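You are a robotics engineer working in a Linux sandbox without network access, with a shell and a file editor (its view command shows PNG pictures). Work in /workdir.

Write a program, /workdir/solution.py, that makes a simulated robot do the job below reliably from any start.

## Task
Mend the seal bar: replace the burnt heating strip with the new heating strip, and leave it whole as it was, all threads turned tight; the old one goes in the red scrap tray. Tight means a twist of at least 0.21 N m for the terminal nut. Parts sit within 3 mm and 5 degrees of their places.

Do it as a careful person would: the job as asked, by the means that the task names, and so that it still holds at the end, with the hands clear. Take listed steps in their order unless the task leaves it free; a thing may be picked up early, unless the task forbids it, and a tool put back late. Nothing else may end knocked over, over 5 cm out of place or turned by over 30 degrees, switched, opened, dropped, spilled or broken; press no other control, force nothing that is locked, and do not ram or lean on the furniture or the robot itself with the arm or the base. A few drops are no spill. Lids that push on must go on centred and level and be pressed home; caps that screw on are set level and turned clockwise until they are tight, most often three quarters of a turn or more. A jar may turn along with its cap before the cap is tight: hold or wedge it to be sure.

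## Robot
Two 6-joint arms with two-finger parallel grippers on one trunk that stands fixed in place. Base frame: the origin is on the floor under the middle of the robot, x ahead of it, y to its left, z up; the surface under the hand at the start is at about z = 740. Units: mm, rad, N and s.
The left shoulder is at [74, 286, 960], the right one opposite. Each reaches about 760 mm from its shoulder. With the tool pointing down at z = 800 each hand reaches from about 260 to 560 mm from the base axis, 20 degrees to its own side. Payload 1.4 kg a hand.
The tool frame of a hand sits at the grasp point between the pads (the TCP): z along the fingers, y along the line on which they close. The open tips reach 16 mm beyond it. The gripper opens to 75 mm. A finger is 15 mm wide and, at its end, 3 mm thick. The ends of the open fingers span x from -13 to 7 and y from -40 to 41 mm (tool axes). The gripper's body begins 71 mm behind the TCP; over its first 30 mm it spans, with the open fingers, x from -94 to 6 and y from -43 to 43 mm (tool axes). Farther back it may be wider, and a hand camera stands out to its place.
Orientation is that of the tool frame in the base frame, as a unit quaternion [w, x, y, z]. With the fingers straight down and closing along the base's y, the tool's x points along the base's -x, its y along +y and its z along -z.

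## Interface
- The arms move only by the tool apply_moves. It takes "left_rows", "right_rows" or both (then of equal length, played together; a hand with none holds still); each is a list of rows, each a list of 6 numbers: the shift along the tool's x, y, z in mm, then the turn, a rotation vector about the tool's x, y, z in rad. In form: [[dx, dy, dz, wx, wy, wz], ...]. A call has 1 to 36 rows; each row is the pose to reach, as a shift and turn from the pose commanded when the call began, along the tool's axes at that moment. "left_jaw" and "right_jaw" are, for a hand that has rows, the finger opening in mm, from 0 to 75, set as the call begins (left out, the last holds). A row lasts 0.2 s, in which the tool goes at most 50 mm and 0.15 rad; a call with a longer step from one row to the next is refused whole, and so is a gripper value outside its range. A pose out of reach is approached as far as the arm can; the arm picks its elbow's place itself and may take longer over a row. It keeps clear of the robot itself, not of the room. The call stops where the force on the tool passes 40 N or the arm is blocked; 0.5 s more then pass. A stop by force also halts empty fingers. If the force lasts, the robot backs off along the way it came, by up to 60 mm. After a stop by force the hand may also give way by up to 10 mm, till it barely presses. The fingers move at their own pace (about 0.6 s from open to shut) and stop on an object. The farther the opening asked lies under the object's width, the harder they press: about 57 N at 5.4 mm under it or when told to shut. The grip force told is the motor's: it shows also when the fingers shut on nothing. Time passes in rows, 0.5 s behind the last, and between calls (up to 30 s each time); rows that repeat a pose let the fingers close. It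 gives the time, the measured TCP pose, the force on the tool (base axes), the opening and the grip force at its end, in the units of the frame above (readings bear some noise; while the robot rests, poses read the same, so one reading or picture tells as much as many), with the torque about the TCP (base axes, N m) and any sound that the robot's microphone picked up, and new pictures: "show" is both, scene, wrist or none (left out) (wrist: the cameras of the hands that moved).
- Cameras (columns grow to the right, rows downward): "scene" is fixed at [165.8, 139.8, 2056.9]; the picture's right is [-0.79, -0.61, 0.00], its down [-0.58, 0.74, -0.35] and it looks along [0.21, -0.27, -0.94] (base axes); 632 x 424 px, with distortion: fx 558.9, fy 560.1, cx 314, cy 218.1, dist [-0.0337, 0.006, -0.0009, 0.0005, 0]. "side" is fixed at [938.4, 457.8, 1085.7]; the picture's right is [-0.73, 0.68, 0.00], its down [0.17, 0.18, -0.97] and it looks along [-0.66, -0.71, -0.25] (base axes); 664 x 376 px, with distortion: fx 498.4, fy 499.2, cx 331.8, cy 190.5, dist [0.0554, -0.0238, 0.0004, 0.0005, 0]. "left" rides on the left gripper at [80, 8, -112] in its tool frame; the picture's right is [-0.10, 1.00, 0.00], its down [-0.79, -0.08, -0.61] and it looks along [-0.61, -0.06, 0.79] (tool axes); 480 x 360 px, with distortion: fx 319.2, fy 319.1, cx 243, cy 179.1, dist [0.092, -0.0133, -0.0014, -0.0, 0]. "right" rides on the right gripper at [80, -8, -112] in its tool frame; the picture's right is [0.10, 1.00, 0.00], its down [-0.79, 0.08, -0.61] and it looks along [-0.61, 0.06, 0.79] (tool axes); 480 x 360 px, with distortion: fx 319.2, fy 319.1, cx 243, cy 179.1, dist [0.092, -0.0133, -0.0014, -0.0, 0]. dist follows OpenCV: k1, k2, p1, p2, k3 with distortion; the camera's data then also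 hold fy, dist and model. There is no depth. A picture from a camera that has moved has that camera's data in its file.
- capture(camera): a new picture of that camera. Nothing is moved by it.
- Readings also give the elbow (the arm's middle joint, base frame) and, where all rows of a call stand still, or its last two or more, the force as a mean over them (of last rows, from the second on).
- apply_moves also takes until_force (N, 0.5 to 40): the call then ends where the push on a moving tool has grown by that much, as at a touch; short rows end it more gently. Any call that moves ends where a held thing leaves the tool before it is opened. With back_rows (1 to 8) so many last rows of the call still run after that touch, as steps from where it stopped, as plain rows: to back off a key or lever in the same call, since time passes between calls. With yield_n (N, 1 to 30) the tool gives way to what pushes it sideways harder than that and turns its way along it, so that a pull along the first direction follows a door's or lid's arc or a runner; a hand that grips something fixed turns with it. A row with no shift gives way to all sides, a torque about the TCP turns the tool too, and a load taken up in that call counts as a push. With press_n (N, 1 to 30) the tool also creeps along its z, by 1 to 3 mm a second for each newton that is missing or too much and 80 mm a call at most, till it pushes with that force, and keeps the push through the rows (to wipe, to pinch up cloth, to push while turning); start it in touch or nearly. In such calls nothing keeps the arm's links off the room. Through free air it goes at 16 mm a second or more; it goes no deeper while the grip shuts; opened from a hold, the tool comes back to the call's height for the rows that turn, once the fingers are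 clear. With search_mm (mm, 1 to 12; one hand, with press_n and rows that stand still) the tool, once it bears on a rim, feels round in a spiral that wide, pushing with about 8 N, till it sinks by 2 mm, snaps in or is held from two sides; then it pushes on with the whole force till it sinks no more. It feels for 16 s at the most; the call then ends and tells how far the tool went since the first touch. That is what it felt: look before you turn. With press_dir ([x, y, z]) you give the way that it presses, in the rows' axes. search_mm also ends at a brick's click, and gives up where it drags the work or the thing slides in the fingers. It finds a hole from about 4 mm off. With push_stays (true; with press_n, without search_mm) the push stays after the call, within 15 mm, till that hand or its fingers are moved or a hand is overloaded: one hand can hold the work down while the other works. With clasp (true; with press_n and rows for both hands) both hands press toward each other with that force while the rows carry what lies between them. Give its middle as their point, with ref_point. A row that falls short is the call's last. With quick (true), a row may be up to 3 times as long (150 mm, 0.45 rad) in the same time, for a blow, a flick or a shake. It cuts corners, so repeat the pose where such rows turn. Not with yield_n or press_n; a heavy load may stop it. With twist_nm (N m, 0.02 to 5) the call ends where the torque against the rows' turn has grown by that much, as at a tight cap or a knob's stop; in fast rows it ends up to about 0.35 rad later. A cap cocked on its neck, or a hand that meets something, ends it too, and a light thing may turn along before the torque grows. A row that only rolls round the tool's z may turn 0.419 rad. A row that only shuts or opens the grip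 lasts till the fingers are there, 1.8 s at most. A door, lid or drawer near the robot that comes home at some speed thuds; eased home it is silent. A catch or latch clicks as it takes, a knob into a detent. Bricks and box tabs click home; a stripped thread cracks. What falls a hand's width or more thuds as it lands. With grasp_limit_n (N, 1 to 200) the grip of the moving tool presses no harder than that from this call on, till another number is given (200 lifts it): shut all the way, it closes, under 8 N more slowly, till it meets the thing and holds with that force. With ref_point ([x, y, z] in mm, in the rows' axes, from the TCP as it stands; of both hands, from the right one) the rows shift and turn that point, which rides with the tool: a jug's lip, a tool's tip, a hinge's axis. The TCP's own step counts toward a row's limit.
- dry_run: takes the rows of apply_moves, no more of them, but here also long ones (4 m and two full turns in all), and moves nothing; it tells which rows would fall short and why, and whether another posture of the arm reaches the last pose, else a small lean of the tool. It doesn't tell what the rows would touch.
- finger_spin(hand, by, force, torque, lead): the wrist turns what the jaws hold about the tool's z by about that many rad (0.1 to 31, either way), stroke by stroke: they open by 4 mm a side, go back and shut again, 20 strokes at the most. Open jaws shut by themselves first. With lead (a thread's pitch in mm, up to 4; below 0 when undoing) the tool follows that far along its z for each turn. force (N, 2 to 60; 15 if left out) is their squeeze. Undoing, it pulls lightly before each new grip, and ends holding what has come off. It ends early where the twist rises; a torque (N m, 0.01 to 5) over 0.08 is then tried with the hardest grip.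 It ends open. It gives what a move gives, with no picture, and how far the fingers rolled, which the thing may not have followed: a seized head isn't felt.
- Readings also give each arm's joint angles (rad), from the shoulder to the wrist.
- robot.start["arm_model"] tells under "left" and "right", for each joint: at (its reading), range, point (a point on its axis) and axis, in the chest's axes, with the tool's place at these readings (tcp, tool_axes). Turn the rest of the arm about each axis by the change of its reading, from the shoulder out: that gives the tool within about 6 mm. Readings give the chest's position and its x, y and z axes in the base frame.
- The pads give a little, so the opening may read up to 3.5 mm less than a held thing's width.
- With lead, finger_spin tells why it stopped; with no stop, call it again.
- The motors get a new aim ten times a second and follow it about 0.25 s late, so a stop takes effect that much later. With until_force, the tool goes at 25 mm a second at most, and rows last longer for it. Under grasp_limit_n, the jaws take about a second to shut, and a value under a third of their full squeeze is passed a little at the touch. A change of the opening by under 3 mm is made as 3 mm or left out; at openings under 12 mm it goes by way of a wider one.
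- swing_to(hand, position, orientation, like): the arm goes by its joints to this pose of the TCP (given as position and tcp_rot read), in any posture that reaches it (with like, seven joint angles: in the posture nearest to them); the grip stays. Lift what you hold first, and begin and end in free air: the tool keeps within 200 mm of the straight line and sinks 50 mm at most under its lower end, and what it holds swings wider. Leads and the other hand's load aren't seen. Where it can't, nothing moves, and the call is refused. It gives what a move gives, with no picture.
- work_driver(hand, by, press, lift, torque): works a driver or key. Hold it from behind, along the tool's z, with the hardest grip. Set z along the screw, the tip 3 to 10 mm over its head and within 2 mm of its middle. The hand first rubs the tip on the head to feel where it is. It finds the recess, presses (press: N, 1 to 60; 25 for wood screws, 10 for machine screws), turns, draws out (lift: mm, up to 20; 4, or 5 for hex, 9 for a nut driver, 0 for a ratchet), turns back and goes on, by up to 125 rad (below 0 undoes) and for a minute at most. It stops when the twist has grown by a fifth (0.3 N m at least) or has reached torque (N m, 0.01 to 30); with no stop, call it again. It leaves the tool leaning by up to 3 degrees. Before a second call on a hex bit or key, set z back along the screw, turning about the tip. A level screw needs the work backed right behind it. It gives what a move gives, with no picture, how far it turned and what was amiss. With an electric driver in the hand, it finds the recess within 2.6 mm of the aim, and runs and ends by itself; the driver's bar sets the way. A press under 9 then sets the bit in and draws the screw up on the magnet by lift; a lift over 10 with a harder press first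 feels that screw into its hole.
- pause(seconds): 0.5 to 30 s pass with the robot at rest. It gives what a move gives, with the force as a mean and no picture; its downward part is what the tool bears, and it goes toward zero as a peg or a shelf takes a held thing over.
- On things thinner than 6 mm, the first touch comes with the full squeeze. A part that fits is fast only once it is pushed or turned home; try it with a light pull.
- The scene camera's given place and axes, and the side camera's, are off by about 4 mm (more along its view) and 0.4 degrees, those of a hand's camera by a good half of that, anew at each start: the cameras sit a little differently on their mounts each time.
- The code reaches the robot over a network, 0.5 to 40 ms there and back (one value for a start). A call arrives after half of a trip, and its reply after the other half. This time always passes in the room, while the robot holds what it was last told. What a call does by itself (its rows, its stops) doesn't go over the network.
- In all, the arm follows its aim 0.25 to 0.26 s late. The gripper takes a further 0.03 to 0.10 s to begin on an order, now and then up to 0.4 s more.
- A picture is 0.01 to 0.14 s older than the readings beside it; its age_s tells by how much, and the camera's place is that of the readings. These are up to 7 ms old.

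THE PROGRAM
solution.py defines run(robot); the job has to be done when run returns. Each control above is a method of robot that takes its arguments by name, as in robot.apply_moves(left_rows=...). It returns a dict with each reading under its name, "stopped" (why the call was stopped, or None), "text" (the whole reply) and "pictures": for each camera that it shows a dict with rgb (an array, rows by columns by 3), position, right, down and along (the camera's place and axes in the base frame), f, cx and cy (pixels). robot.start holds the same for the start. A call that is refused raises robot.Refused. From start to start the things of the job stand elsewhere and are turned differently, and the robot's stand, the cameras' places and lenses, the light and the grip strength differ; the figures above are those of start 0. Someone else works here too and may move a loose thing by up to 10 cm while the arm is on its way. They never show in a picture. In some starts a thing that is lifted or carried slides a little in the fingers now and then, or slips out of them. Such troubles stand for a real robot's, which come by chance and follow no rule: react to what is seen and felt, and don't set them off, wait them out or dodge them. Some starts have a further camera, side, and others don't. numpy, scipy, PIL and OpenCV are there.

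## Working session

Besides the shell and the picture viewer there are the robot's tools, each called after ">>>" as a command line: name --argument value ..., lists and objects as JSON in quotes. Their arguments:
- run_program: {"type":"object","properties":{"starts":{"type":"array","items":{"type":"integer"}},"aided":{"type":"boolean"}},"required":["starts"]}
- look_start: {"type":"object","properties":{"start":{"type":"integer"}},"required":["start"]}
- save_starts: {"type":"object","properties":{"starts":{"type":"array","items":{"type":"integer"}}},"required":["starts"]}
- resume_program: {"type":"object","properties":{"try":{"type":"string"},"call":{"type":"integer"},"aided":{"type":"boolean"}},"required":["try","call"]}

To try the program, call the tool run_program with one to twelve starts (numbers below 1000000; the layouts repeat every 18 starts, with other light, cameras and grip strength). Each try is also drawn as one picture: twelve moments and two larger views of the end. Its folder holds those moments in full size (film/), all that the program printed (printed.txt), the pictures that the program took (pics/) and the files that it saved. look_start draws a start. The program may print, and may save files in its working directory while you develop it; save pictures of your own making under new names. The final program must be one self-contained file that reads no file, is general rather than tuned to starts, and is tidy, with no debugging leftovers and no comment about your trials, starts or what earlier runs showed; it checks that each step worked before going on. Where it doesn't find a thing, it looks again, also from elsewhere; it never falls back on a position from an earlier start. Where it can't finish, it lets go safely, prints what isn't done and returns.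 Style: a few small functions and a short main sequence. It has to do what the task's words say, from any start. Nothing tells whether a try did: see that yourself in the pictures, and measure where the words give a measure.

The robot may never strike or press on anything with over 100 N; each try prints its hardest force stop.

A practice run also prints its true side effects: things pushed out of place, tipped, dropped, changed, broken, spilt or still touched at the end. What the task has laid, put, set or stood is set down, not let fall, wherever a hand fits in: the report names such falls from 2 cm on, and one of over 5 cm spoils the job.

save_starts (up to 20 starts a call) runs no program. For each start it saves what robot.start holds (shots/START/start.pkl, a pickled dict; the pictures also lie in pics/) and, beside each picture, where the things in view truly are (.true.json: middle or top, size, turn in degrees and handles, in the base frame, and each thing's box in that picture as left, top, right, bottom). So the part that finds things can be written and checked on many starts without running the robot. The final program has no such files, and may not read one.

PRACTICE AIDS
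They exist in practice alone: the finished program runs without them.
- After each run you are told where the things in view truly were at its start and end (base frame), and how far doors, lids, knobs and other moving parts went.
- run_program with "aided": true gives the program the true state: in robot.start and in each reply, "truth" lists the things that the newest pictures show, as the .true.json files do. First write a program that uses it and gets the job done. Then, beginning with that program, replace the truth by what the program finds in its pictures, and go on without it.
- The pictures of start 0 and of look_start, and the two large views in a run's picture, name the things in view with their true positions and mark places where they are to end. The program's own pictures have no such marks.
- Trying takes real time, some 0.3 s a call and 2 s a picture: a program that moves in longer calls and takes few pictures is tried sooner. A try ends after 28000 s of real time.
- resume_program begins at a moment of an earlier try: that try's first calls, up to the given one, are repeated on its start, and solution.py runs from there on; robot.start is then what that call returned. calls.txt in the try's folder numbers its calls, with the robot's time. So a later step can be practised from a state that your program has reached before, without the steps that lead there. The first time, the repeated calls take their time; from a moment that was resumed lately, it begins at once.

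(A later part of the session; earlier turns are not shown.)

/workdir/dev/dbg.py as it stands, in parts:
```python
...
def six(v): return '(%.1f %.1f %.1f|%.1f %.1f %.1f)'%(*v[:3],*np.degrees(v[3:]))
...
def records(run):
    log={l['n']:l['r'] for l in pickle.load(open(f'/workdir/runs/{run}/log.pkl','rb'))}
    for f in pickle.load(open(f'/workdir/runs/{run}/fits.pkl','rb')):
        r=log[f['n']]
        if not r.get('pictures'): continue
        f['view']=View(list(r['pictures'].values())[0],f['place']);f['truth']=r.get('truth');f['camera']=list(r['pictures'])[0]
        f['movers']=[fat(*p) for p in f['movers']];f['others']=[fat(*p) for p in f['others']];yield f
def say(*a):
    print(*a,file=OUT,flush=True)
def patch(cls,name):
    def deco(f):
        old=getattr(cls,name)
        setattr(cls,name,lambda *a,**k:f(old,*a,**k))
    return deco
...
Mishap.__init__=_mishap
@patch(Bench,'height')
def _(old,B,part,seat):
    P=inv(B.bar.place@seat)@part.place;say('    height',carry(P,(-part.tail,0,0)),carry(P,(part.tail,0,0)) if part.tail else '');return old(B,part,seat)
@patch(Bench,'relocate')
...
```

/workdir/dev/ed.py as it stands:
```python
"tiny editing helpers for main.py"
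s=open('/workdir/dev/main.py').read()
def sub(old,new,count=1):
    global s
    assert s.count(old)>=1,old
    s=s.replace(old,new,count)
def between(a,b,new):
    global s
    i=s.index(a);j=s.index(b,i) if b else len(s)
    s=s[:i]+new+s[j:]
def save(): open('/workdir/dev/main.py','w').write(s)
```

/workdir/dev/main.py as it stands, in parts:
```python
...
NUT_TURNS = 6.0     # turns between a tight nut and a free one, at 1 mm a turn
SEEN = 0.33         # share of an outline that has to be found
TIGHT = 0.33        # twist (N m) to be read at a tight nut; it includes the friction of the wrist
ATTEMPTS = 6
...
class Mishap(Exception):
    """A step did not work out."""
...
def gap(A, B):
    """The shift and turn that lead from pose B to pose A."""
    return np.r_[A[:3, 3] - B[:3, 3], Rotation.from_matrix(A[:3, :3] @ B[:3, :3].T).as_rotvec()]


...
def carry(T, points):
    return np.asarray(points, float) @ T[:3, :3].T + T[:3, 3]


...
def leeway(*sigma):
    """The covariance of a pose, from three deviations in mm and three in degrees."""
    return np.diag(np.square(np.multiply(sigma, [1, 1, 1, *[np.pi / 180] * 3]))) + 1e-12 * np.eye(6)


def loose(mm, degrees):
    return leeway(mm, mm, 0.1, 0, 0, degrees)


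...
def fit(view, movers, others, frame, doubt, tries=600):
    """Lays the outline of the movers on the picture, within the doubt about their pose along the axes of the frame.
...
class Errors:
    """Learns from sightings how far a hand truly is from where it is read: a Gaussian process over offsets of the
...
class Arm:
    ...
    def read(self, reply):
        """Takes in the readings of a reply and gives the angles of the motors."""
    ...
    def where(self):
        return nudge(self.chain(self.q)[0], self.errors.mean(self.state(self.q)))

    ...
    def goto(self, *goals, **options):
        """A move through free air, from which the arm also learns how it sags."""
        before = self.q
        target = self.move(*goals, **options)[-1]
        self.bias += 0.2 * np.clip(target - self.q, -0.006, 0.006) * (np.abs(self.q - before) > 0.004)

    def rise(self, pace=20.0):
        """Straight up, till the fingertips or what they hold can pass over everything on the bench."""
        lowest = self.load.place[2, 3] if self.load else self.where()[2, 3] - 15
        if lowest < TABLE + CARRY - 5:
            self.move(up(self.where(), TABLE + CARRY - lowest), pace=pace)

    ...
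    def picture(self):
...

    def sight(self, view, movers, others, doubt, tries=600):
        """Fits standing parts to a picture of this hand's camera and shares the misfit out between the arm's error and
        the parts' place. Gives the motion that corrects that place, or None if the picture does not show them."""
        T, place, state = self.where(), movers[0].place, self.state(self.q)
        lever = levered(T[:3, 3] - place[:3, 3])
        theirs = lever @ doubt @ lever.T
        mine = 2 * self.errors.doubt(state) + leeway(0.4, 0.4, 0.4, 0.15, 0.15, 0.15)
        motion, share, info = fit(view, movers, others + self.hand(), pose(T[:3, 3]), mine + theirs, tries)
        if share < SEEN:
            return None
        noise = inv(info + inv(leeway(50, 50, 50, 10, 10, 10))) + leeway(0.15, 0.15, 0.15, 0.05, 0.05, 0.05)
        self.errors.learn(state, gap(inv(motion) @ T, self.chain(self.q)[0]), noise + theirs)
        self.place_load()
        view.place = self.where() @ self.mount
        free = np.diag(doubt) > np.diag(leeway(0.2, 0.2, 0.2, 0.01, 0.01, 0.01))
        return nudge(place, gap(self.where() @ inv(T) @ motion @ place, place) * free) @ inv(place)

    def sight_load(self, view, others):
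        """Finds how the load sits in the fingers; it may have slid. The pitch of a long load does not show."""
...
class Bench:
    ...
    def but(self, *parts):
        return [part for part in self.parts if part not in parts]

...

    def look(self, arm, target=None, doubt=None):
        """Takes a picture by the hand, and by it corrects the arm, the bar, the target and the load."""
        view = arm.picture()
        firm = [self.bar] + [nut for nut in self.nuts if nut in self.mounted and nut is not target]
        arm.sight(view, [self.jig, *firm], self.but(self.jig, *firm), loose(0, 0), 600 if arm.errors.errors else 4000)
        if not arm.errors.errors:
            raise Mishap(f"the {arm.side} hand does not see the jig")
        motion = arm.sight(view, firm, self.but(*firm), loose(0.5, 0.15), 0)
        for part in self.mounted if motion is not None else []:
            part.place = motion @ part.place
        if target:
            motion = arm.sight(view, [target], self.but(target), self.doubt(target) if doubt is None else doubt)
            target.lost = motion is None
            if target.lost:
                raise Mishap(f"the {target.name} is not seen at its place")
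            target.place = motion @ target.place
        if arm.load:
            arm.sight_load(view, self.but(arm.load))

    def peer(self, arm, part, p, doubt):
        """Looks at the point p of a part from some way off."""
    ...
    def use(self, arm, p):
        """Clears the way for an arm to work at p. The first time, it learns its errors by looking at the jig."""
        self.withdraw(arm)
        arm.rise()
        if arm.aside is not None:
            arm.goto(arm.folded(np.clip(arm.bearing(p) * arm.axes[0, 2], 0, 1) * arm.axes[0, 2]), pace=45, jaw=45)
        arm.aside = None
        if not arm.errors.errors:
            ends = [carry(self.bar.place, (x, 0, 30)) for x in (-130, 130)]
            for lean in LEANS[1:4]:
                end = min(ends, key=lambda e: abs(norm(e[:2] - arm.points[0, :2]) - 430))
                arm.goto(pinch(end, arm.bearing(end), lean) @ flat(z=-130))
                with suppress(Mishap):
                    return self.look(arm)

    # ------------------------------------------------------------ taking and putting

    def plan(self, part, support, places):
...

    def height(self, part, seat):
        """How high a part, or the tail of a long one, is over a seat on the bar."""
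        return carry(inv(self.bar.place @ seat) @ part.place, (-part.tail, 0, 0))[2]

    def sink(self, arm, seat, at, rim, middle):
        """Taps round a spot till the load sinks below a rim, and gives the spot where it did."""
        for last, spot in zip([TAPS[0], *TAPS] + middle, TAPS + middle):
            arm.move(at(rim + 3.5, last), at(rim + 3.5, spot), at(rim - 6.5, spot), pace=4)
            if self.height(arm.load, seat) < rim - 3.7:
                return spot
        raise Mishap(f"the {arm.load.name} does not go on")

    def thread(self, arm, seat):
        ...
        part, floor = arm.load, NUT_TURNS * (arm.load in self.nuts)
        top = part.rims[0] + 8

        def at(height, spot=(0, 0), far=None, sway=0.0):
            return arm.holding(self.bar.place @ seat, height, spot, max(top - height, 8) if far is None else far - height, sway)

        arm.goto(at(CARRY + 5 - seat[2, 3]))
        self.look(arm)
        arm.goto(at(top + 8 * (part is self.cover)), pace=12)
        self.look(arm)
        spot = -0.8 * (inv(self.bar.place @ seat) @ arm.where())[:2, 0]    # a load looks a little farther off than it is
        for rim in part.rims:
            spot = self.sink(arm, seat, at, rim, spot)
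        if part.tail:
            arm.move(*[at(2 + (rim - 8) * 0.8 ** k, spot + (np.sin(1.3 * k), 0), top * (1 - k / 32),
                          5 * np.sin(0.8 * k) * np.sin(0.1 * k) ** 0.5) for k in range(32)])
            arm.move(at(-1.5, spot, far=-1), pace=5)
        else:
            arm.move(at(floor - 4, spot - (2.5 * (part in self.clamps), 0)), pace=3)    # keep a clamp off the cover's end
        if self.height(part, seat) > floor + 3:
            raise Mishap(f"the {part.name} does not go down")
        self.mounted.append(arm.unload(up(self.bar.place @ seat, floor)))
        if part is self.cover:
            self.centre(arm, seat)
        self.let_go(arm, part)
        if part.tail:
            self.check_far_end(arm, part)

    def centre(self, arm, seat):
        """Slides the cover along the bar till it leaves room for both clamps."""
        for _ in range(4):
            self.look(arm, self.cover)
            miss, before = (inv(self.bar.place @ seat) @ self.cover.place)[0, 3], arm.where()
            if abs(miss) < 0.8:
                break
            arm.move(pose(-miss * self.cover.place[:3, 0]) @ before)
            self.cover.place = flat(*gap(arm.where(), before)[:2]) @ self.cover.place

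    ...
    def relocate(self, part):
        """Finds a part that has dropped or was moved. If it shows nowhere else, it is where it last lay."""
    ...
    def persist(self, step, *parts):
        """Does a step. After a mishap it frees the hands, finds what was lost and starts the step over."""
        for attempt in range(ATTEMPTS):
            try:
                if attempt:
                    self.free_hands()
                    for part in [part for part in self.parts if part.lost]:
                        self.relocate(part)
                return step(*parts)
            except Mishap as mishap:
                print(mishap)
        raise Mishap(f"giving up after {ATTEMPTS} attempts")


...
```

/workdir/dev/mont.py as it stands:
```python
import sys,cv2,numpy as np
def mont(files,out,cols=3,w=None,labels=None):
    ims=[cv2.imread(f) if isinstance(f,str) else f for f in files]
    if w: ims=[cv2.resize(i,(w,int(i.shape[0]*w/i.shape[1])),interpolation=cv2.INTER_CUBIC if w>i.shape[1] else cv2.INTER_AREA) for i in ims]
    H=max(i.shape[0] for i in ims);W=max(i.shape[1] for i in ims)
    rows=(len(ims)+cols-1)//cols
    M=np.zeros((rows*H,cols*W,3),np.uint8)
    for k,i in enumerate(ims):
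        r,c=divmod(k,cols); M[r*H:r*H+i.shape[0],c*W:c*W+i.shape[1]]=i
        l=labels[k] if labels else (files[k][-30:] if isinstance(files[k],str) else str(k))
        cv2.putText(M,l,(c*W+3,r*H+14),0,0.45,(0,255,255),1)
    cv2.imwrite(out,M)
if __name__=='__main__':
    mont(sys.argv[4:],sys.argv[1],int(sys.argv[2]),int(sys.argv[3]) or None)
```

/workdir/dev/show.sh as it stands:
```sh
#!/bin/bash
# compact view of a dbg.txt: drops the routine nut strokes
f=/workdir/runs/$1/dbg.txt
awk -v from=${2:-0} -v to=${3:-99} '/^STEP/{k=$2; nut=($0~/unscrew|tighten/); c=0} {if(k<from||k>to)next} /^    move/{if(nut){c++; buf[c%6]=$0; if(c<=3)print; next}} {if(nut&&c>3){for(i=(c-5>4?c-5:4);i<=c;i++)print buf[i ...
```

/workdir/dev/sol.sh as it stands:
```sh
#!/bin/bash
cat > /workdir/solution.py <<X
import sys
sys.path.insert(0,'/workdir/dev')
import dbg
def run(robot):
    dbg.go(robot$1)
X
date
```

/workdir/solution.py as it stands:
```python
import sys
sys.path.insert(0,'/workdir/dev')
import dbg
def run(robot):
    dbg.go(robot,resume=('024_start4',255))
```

```bash
cd /workdir && dev/show.sh 025_start4 0 99 230
```

```text
STEP 12 put a clamp back n=255 t=568
  plan 0.0s right lean 0 grip [ 0.8  0.  18.7] to [ 268.7 -245.   780. ] 45
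  look 258  | end clamp 0.76 0.4 0.5 0.0 0.3°
  look 260  | end clamp 0.75 0.2 -0.1 0.0 -0.3°
    move 261 r (0.3 -0.9 -0.3|-0.1 -0.0 0.1) F [-0.8  0.1  0.6] M -0.02 jaw 42.4
    move 262 r  F [-1.2  0.   1.9] M 0.03 jaw 25.2
    move 263 r (1.1 -0.7 0.0|0.0 0.0 -0.2) F [ 0.4  1.2 -1. ] M 0.03 jaw 25.2
  look 264  | load 0.93 0.94 (0.5 0.1 0.3|0.0 -0.0 0.0)
  look 266  | jig 0.81 arm(0.3 0.5 0.1|0.1 -0.1 0.0) | seal bar 0.66 -0.1 0.2 0.0 0.0° | load 0.83 0.82 (0.3 0.2 0.4|0.1 0.1 0.0) at [-156.6    1.4   95.9]
  look 268  | jig 0.80 arm(-0.3 0.6 -0.2|0.2 0.1 0.0) | seal bar 0.72 0.0 0.1 0.0 -0.0° | load 0.82 0.83 (0.3 0.2 0.4|0.0 0.1 0.1) at [-158.     0.4   72.8]
    height [ 1.3 -0.1 18. ] 
    height [ 1.  -0.4 12.5] 
    height [0.8 0.4 6.9] 
    move 272 r (2.9 1.5 2.5|0.3 -0.3 -0.2) F [0.3 3.1 4.4] M -0.03 jaw 25.2
    height [ 0.9 -0.4 -1.5] 
  look 275  | jig 0.83 arm(0.1 0.3 0.0|0.1 -0.0 -0.0) | seal bar 0.59 0.1 -0.1 0.0 0.0° | end clamp 0.83 1.0 0.3 0.0 0.0°
  truth [('new heati', [369.0, -135.0, 778.0], -135.0, 0), ('non-stick', [369.0, -135.0, 775.0], -135.0, 0), ('end clamp', [476.0, -28.0, 787.0], -135.0, 0), ('end clamp', [263.0, -242.0, 787.0], 45.0, 0), ('terminal ', [438.0, 43
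STEP 13 put a nut back n=275 t=0
  plan 0.2s right lean 22 grip [-4.4  0.  20.6] to [490.4 -19.5 794. ] 45
  look 278  | jig 0.72 arm(-0.4 1.2 0.3|0.2 0.0 0.2) | seal bar 0.68 -0.0 -0.1 0.0 -0.0° | terminal  0.59 0.3 -0.9 0.0 0.0°
  MISHAP 280 the terminal nut is not seen at its place look<approach<take<transfer<refit
  look 280  | jig 0.64 arm(0.2 -0.5 -0.3|-0.1 -0.0 0.1) | seal bar 0.72 0.1 -0.1 0.0 0.0°
    move 281 r  F [-1.8 -1.9  0.3] M -0.02 jaw 45.1
  search terminal nut 0.77 [505.   94.4 740. ] 53.8
  search terminal nut 0.77 [505.   94.4 740. ] 62.6
  relocated terminal nut [505.   94.4 740. ] 63
  plan 0.1s left lean 22 grip [-4.4  0.  20.6] to [490.5 -19.7 794. ] -45
  fingers 0.87 (4.5 -1.2 -3.8|0.0 0.0 0.0)
  MISHAP 288 the left hand does not see the jig look<use<approach<take<transfer
  look 288  | jig 0.32
  fingers 0.91 (0.1 0.0 -0.3|-0.0 -0.0 0.0)
  look 290  | jig 0.45 arm(13.5 7.7 8.9|-0.3 -2.2 -0.8) | seal bar 0.35 0.0 -0.4 0.0 0.0°
  look 292  | jig 0.42 arm(-7.8 0.4 -14.1|1.4 1.6 0.3) | seal bar 0.54 0.5 -0.1 0.0 0.1° | terminal  0.72 0.1 -1.6 0.0 -0.0°
  look 294  | jig 0.56 arm(0.2 -0.2 1.2|-0.1 -0.0 0.1) | seal bar 0.77 -0.0 0.2 0.0 -0.0° | terminal  0.69 -0.9 1.4 0.0 -0.0°
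    move 295 l (-1.2 0.7 -2.6|0.2 0.4 -0.0) F [ 1.6 -0.7  0.6] M 0.02 jaw 45.0
    move 296 l  F [-3.6  1.1  0. ] M 0.03 jaw 26.4
    move 297 l (-1.8 1.3 -2.4|0.3 0.4 0.1) F [-1.2  0.3 -2.1] M -0.04 jaw 26.4
  look 298  | jig 0.64 arm(-2.1 1.0 -1.7|0.4 0.6 -0.1) | seal bar 0.55 -0.0 0.2 0.0 0.0° | load 0.79 0.79 (0.6 0.1 0.5|0.0 0.2 -0.0)
  look 300  | jig 0.43 arm(-1.2 1.4 -3.4|0.0 0.4 0.5) | seal bar 0.34 -0.5 0.2 0.0 -0.0° | load 0.60 0.70 (1.0 0.1 0.4|0.1 0.0 -0.0) at [156.8   3.7  87. ]
  look 302  | jig 0.31 | seal bar 0.14 | load 0.66 0.66 (1.1 0.1 0.3|0.1 -0.0 -0.0) at [157.4   2.5  68.8]
    height [ 0.1 -0.4 10.3] 
    height [-0.3  0.6 10.2] 
    height [-1.7 -2.  10.1] 
    height [0.8 1.  9.9] 
    height [-1.   0.1 10. ] 
    height [ 0.9 -1.2  9.8] 
    height [-0.8  1.7 10.2] 
    height [-1.6 -1.5  9.7] 
    height [0.5 1.  9.7] 
    height [-2.8  1.1  9.7] 
    height [ 0.1 -1.6  9.9] 
    height [-0.4  3.   9.2] 
    height [-3.3 -0.8  9.5] 
    height [ 0.5 -0.9  9.3] 
    height [-1.1  2.5  9.1] 
    height [-2.7 -3.2  9. ] 
    height [0.2 1.5 9.3] 
    height [-7.   0.9  3.5] 
    move 321 l (-2.8 2.2 1.3|0.6 0.6 0.0) F [-2.8  3.3  2.2] M 0.00 jaw 26.4
    height [-6.6 -0.2  3.2] 
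  MISHAP 324 the terminal nut is not seen at its place look<let_go<thread<transfer<refit
  look 324  | jig 0.38 arm(-1.0 0.0 -1.2|0.0 0.2 -0.1) | seal bar 0.46 -0.3 0.2 0.0 -0.1° | terminal  0.04
    move 325 l  F [ 0.3 -0.1 -1.5] M 0.02 jaw 44.4
  search terminal nut 0.47 [349.2  -0.9 800. ] -18.1
  search terminal nut 0.47 [349.2  -0.9 800. ] -18.1
  search terminal nut 0.47 [349.2  -0.9 800. ] -18.1
  MISHAP 334 the terminal nut is not to be seen find<relocate<persist
  relocated terminal nut [490.1 -19.5 800. ] -45
  plan 0.1s right lean 22 grip [-4.4  0.  20.6] to [490.1 -19.5 794. ] 45
  MISHAP 337 the terminal nut is not seen at its place look<approach<take<transfer<refit
  look 337  | jig 0.72 arm(-0.0 -0.4 -0.2|-0.1 0.0 -0.0) | terminal  0.05
    move 338 r  F [-2.5 -0.9  0.2] M -0.03 jaw 45.1
  search terminal nut 0.47 [349.2  -0.9 800. ] 71.9
  search terminal nut 0.47 [349.2  -1.  800. ] 71.9
  search terminal nut 0.47 [349.2  -0.9 800. ] 71.9
  MISHAP 346 the terminal nut is not to be seen find<relocate<persist
  relocated terminal nut [490.1 -19.5 800. ] 45
  plan 0.1s right lean 22 grip [-4.4  0.  20.6] to [490.1 -19.5 794. ] 45
  MISHAP 349 the terminal nut is not seen at its place look<approach<take<transfer<refit
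  look 349  | jig 0.71 arm(0.2 -0.2 0.0|-0.0 -0.0 -0.0) | terminal  0.05
    move 350 r  F [-2.7 -0.9  0.3] M -0.03 jaw 45.1
  search terminal nut 0.47 [349.2  -0.9 800. ] 71.9
  search terminal nut 0.47 [349.1  -1.  800. ] 71.9
  search terminal nut 0.48 [349.3  -0.9 800. ] 71.9
  MISHAP 358 the terminal nut is not to be seen find<relocate<persist
  relocated terminal nut [490.1 -19.5 800. ] 45
  plan 0.2s right lean 22 grip [-4.4  0.  20.6] to [490.1 -19.5 794. ] 45
  MISHAP 361 the terminal nut is not seen at its place look<approach<take<transfer<refit
  look 361  | jig 0.70 arm(0.2 -0.3 0.0|-0.1 -0.0 -0.0) | terminal  0.05
    move 362 r  F [-3.9 -1.3 -1.1] M -0.04 jaw 45.1
  search terminal nut 0.47 [349.2  -0.9 800. ] 71.9
  search terminal nut 0.47 [349.2  -1.  800. ] 71.9
  search terminal nut 0.47 [349.2  -0.9 800. ] 71.9
  MISHAP 370 the terminal nut is not to be seen find<relocate<persist
  relocated terminal nut [490.1 -19.5 800. ] 45
  plan 0.1s right lean 22 grip [-4.4  0.  20.6] to [490.1 -19.5 794. ] 45
  MISHAP 373 the terminal nut is not seen at its place look<approach<take<transfer<refit
  look 373  | jig 0.78 arm(-0.2 0.5 0.2|0.1 0.0 0.0) | terminal  0.06
  MISHAP 373 giving up after 6 attempts persist
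Traceback (most recent call last):
  File "/workdir/dev/dbg.py", line 124, in go
    B.persist(step,*parts)
    ~~~~~~~~~^^^^^^^^^^^^^
  File "/workdir/dev/main.py", line 1029, in persist
    raise Mishap(f"giving up after {ATTEMPTS} attempts")
main.Mishap: giving up after 6 attempts
```

```bash
cd /workdir/runs/025_start4 && python ../../dev/mont.py /workdir/view/a.png 3 800 ov_288.jpg ov_290.jpg ov_292.jpg ov_300.jpg ov_302.jpg ov_324.jpg
```

```text
(no output)
```

View /workdir/view/a.png

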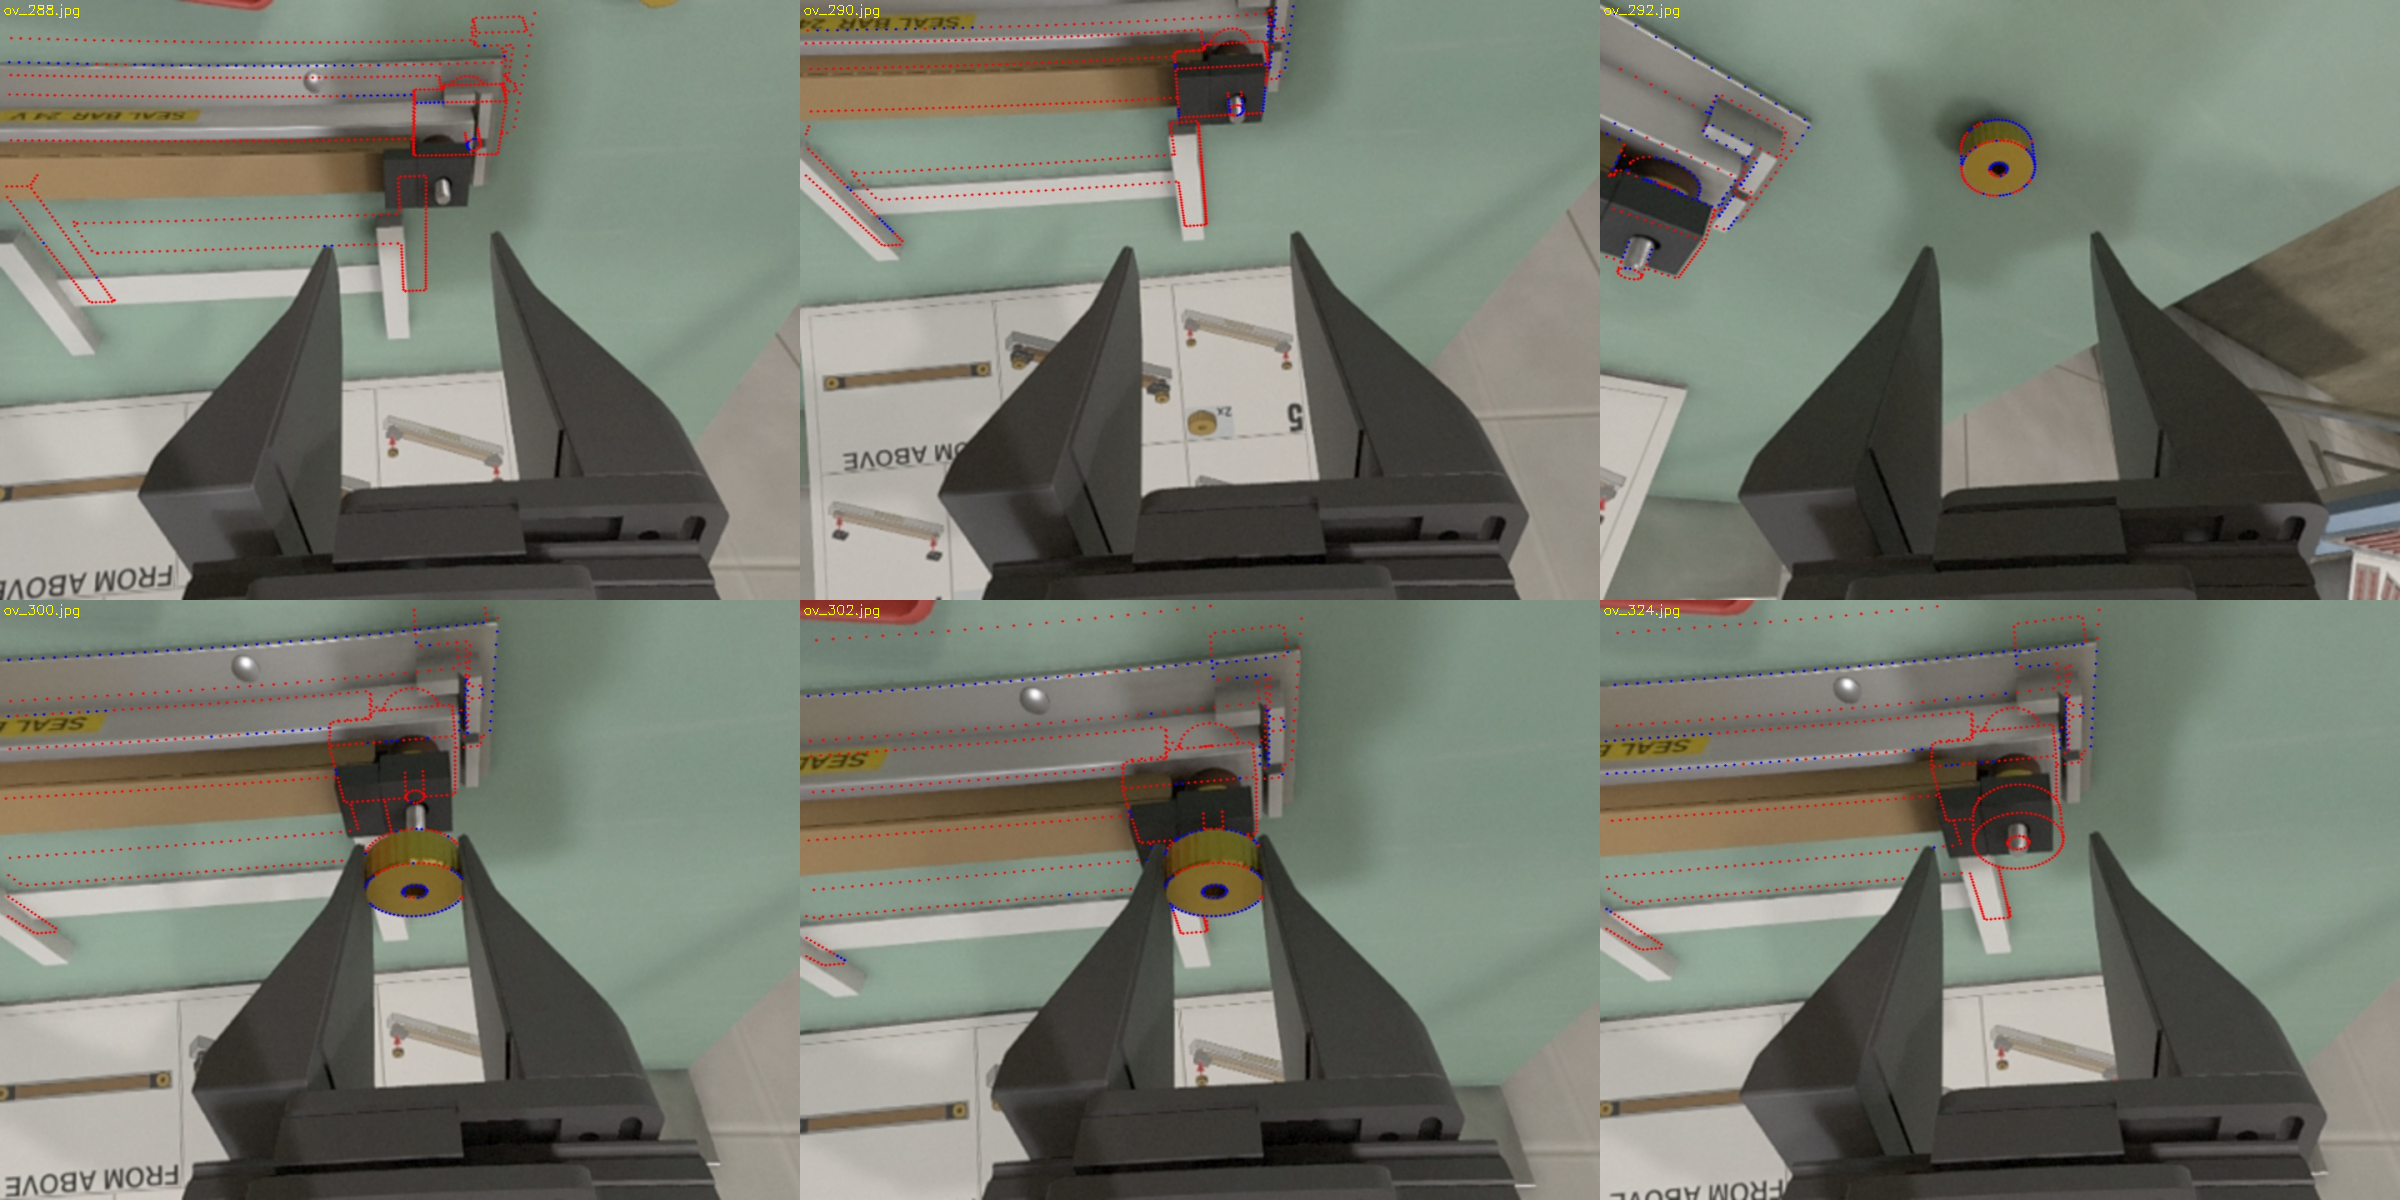

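```bash
cd /workdir/dev && cat > t24.py <<'X'
from dbg import *
import itertools
def split(f):
    parts=f['movers']+f['others'];J=inv(parts[0].place)
    on=[p for p in parts if p.name in('jig','seal bar','cover','end clamp','terminal nut','new strip','burnt strip') and abs((J@p.place)[1,3])<4 and (J@p.place)[2,3]<61 and (J@p.place)[2,2]>0.999]
    return on,[p for p in parts if p not in on]
if __name__=='__main__':
  for run in sys.argv[1:]:
    for f in records(run):
        if f['movers'][0].name!='jig' or f['camera']=='scene': continue
        on,off=split(f);t=time.time()
        m,sh,_=fit(f['view'],on,off,*f['args'])
        wide=f['args'][1]+leeway(8,8,8,2,2,2)
        m2,sh2,_=fit(f['view'],on,off,f['args'][0],wide,4000)
        F=f['args'][0]
        print(f['n'],f['camera'][0],len(on),'old %.2f'%f['result'][1],six(gap(f['result'][0]@F,F)),'new %.2f'%sh,six(gap(m@F,F)),'wide %.2f'%sh2,six(gap(m2@F,F)),'%.1fs'%(time.time()-t))
X
python t24.py 025_start4
```

```text
258 r 5 old 0.00 (0.0 0.0 0.0|0.0 0.0 0.0) new 0.00 (0.0 0.0 0.0|0.0 0.0 0.0) wide 0.00 (0.0 0.0 0.0|0.0 0.0 0.0) 0.0s
260 r 5 old 0.00 (0.0 0.0 0.0|0.0 0.0 0.0) new 0.00 (0.0 0.0 0.0|0.0 0.0 0.0) wide 0.00 (0.0 0.0 0.0|0.0 0.0 0.0) 0.0s
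264 r 5 old 0.00 (0.0 0.0 0.0|0.0 0.0 0.0) new 0.00 (0.0 0.0 0.0|0.0 0.0 0.0) wide 0.00 (0.0 0.0 0.0|0.0 0.0 0.0) 0.0s
266 r 5 old 0.81 (-0.3 -0.5 -0.1|-0.1 0.1 -0.1) new 0.77 (-0.1 -0.6 -0.3|-0.1 0.1 -0.0) wide 0.76 (1.5 0.1 0.7|-0.7 1.2 0.1) 0.8s
268 r 5 old 0.80 (0.3 -0.6 0.5|-0.2 -0.1 -0.0) new 0.80 (0.5 -0.7 0.3|-0.2 0.0 -0.1) wide 0.82 (1.7 -0.5 0.9|-0.6 1.1 0.1) 0.7s
275 r 6 old 0.83 (-0.1 -0.3 0.0|-0.1 0.1 0.0) new 0.81 (0.4 -0.5 -0.1|0.1 0.3 0.1) wide 0.83 (1.2 -0.3 -0.0|-0.2 1.1 0.1) 0.7s
278 r 6 old 0.72 (0.4 -1.3 -0.2|-0.1 0.0 -0.2) new 0.78 (1.2 -1.3 -1.1|0.1 0.0 -0.3) wide 0.79 (1.7 -1.8 -1.5|0.4 0.0 -0.1) 0.6s
280 r 6 old 0.64 (-0.5 0.5 0.5|-0.0 -0.0 -0.2) new 0.67 (0.7 0.5 -0.6|0.1 -0.1 0.2) wide 0.65 (1.0 0.5 -0.8|0.3 -0.2 0.4) 0.6s
288 l 6 old 0.32 (-4.8 -5.4 -1.9|-0.8 0.9 0.3) new 0.80 (-1.7 -17.7 10.8|-3.0 -2.9 0.8) wide 0.80 (-2.0 -17.5 10.8|-3.0 -3.0 0.8) 0.8s
290 l 6 old 0.45 (-12.8 -10.8 -10.7|1.1 2.1 1.2) new 0.77 (-14.5 -9.2 -10.2|-1.1 0.2 0.8) wide 0.76 (-15.5 -9.1 -10.3|-1.1 -0.1 1.0) 0.8s
292 l 6 old 0.42 (7.5 0.6 13.9|-1.8 -1.9 -0.7) new 0.58 (9.3 -3.7 11.4|-1.1 -2.3 0.2) wide 0.56 (9.2 -3.4 11.0|-1.3 -2.6 0.1) 0.5s
294 l 6 old 0.56 (0.4 -0.3 -1.7|0.1 -0.2 -0.2) new 0.60 (-0.4 -0.9 -1.5|0.4 -0.8 0.3) wide 0.60 (0.2 -1.1 -2.2|-0.1 -2.1 -0.1) 0.3s
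298 l 6 old 0.64 (2.1 -1.2 1.4|-0.4 -0.9 -0.0) new 0.60 (2.2 -2.7 0.6|0.0 -1.1 0.2) wide 0.66 (2.2 -4.8 -0.2|0.6 -2.0 0.4) 0.4s
300 l 6 old 0.43 (0.5 -1.5 5.0|0.3 -0.3 -0.5) new 0.78 (7.7 -11.6 7.3|-1.2 -3.0 0.1) wide 0.79 (6.8 -11.0 7.2|-1.6 -3.8 0.1) 0.6s
302 l 6 old 0.31 (-0.3 0.7 -0.1|0.1 -0.2 0.3) new 0.23 (-1.4 -0.4 0.2|0.5 -0.8 0.4) wide 0.72 (8.7 -10.9 4.8|0.7 -1.0 1.0) 0.6s
324 l 7 old 0.38 (0.4 0.2 2.2|0.0 -0.3 0.1) new 0.16 (-0.1 -2.2 -1.7|0.1 0.5 -0.2) wide 0.56 (11.8 -14.9 7.3|2.9 1.0 1.1) 0.6s
337 r 7 old 0.72 (0.1 0.4 0.2|0.1 -0.0 0.0) new 0.30 (-0.1 0.2 0.2|0.1 -0.1 0.0) wide 0.39 (2.5 -3.0 -0.7|1.5 0.7 0.7) 0.7s
349 r 7 old 0.71 (-0.2 0.2 -0.0|0.0 0.1 -0.0) new 0.31 (-0.4 -0.0 -0.1|0.1 0.0 0.0) wide 0.38 (2.0 -3.1 -0.3|1.3 0.8 0.5) 0.7s
361 r 7 old 0.70 (-0.2 0.3 -0.0|0.0 0.0 0.0) new 0.29 (-0.3 0.1 -0.0|0.1 0.0 0.1) wide 0.38 (2.3 -3.2 -0.4|1.4 0.9 0.6) 0.6s
373 r 7 old 0.78 (0.2 -0.5 -0.3|-0.1 -0.0 -0.1) new 0.27 (0.0 -0.6 -0.2|-0.1 -0.0 -0.1) wide 0.39 (2.7 -3.6 -1.2|1.2 0.7 0.7) 0.7s
```

```bash
cd /workdir/dev && python - <<'X'
from ed import *
between('''    def look(self, arm, target''','''        if target:''','''    def look(self, arm, target=None, doubt=None):
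        """Takes a picture by the hand, and by it corrects the arm, the bar, the target and the load. Tells whether the
        bar was seen clearly."""
        view, mounted = arm.picture(), [part for part in self.mounted if part is not target]
        tries = 600 if arm.errors.errors else 4000
        clear = arm.sight(view, [self.jig, *mounted], self.but(self.jig, *mounted), loose(0, 0), tries, CLEAR) is not None
        if not arm.errors.errors:
            raise Mishap(f"the {arm.side} hand does not see the jig")
        motion = arm.sight(view, mounted, self.but(*mounted), loose(0.5, 0.15), 0, CLEAR) if clear else None
        for part in self.mounted if motion is not None else []:
            part.place = motion @ part.place
''')
sub('''            arm.sight_load(view, self.but(arm.load))
''','''            arm.sight_load(view, self.but(arm.load))
        return clear
''')
sub("def sight(self, view, movers, others, doubt, tries=600):","def sight(self, view, movers, others, doubt, tries=600, least=SEEN):")
sub('''        if share < SEEN:
            return None
        noise''','''        if share < least:
            return None
        noise''')
sub('''SEEN = 0.33         # share of an outline that has to be found
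''','''SEEN = 0.33         # share of its outline by which a part counts as seen,
CLEAR = 0.47        # and as seen clearly
''')
sub('''        arm.goto(at(top + 8 * (part is self.cover)), pace=12)
        self.look(arm)
''','''        arm.goto(at(top + 8 * (part is self.cover)), pace=12)
        if not self.look(arm):
            raise Mishap("the bar is not seen clearly")
''')
sub('''        if self.height(part, seat) > floor + 3:
            raise Mishap(f"the {part.name} does not go down")
''','''        self.look(arm)
        if (np.abs(self.offset(part, seat) - (0, 0, floor)) > (4.5, 4, 3.5)).any():
            raise Mishap(f"the {part.name} does not go down")
''')
between('''    def height(self, part, seat)''','''    def sink(''','''    def offset(self, part, seat):
        """Where a part, or the tail of a long one, is from a seat on the bar."""
        return carry(inv(self.bar.place @ seat) @ part.place, (-part.tail, 0, 0)) + (part.tail, 0, 0)

''')
sub("if self.height(arm.load, seat) < rim - 3.7:","if self.offset(arm.load, seat)[2] < rim - 3.7:")
sub("miss, before = (inv(self.bar.place @ seat) @ self.cover.place)[0, 3], arm.where()","miss, before = self.offset(self.cover, seat)[0], arm.where()")
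sub('''                    for part in [part for part in self.parts if part.lost]:
                        self.relocate(part)
''','''                    for part in [part for part in self.parts if part.lost]:
                        self.relocate(part)
                for arm in self.arms if attempt == 2 else []:
                    arm.rise()
                    arm.errors = Errors()
''')
save()
X
python - <<'X'
s=open('/workdir/dev/dbg.py').read()
s=s.replace("@patch(Bench,'height')","@patch(Bench,'offset')").replace("say('    height',carry(P,(-part.tail,0,0)),carry(P,(part.tail,0,0)) if part.tail else '')","say('    at',old(B,part,seat),carry(P,(part.tail,0,0)) if part.tail else '')")
open('/workdir/dev/dbg.py','w').write(s)
X
python -c "import dbg" && ./sol.sh ",resume=('025_start4',275)"
```

```text
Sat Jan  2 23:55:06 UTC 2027
```

>>> resume_program --try "025_start4" --call 275 --aided true

```text
start 4: the program ran to its end; ended at 1090 s after 178 calls; force stops 0; side effects: none; picture: runs/026_start4/film.png
truly, at the start (base frame, mm): new heating strip middle [443.0, -176.0, 756.0], turned -134.0 degrees; non-stick cover middle [368.0, -135.0, 775.0], turned -135.0 degrees; end clamp middle [475.0, -29.0, 787.0], turned -135.0 degrees; end clamp middle [262.0, -242.0, 787.0], turned 45.0 degrees; terminal nut middle [480.0, -23.0, 802.0], turned -135.0 degrees; terminal nut middle [257.0, -247.0, 802.0], turned -135.0 degrees; scrap top [215.0, -108.0, 744.0], turned -142.0 degrees; seal bar middle [368.0, -135.0, 775.0], turned -135.0 degrees; red scrap tray middle [215.0, -108.0, 752.0], turned -142.0 degrees; strip rest middle [461.0, -194.0, 747.0], turned -134.0 degrees; leaflet middle [606.0, -345.0, 873.0], turned -132.0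 degrees; figure seven type block middle [104.0, -525.0, 761.0], turned -135.0 degrees; type tray middle [16.0, -473.0, 746.0], turned -135.0 degrees; figure two type block middle [22.0, -514.0, 761.0], turned -135.0 degrees; figure four type block middle [68.0, -561.0, 761.0], turned -135.0 degrees
truly, at the end (base frame, mm): non-stick cover middle [368.0, -136.0, 775.0], turned -135.0 degrees; end clamp middle [477.0, -30.0, 787.0], turned -119.0 degrees; end clamp middle [262.0, -243.0, 787.0], turned 44.0 degrees; terminal nut middle [480.0, -24.0, 802.0], turned 131.0 degrees; terminal nut middle [256.0, -247.0, 802.0], turned -180.0 degrees; burnt heating strip middle [217.0, -108.0, 746.0], turned -142.0 degrees; scrap top [215.0, -108.0, 744.0], turned -142.0 degrees; figure eight type block middle [57.0, -479.0, 761.0], turned -135.0 degrees; figure seven type block middle [104.0, -525.0, 761.0], turned -135.0 degrees; figure two type block middle [22.0, -514.0, 761.0], turned -135.0 degrees; figure four type block middle [68.0, -561.0, 761.0], turned -135.0 degrees; type tray middle [16.0, -473.0, 746.0], turned -135.0 degrees; frame nut middle [-155.0, -460.0, 748.0], turned 45.0 degrees; type holder middle [-169.0, -658.0, 761.0], turned -135.0 degrees; clamp frame middle [-67.0, -761.0, 750.0], turned -135.0 degrees; leaflet middle [74.0, -901.0, 873.0], turned -135.0 degrees
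the terminal nut is not seen at its place
the nut has not come tight
```

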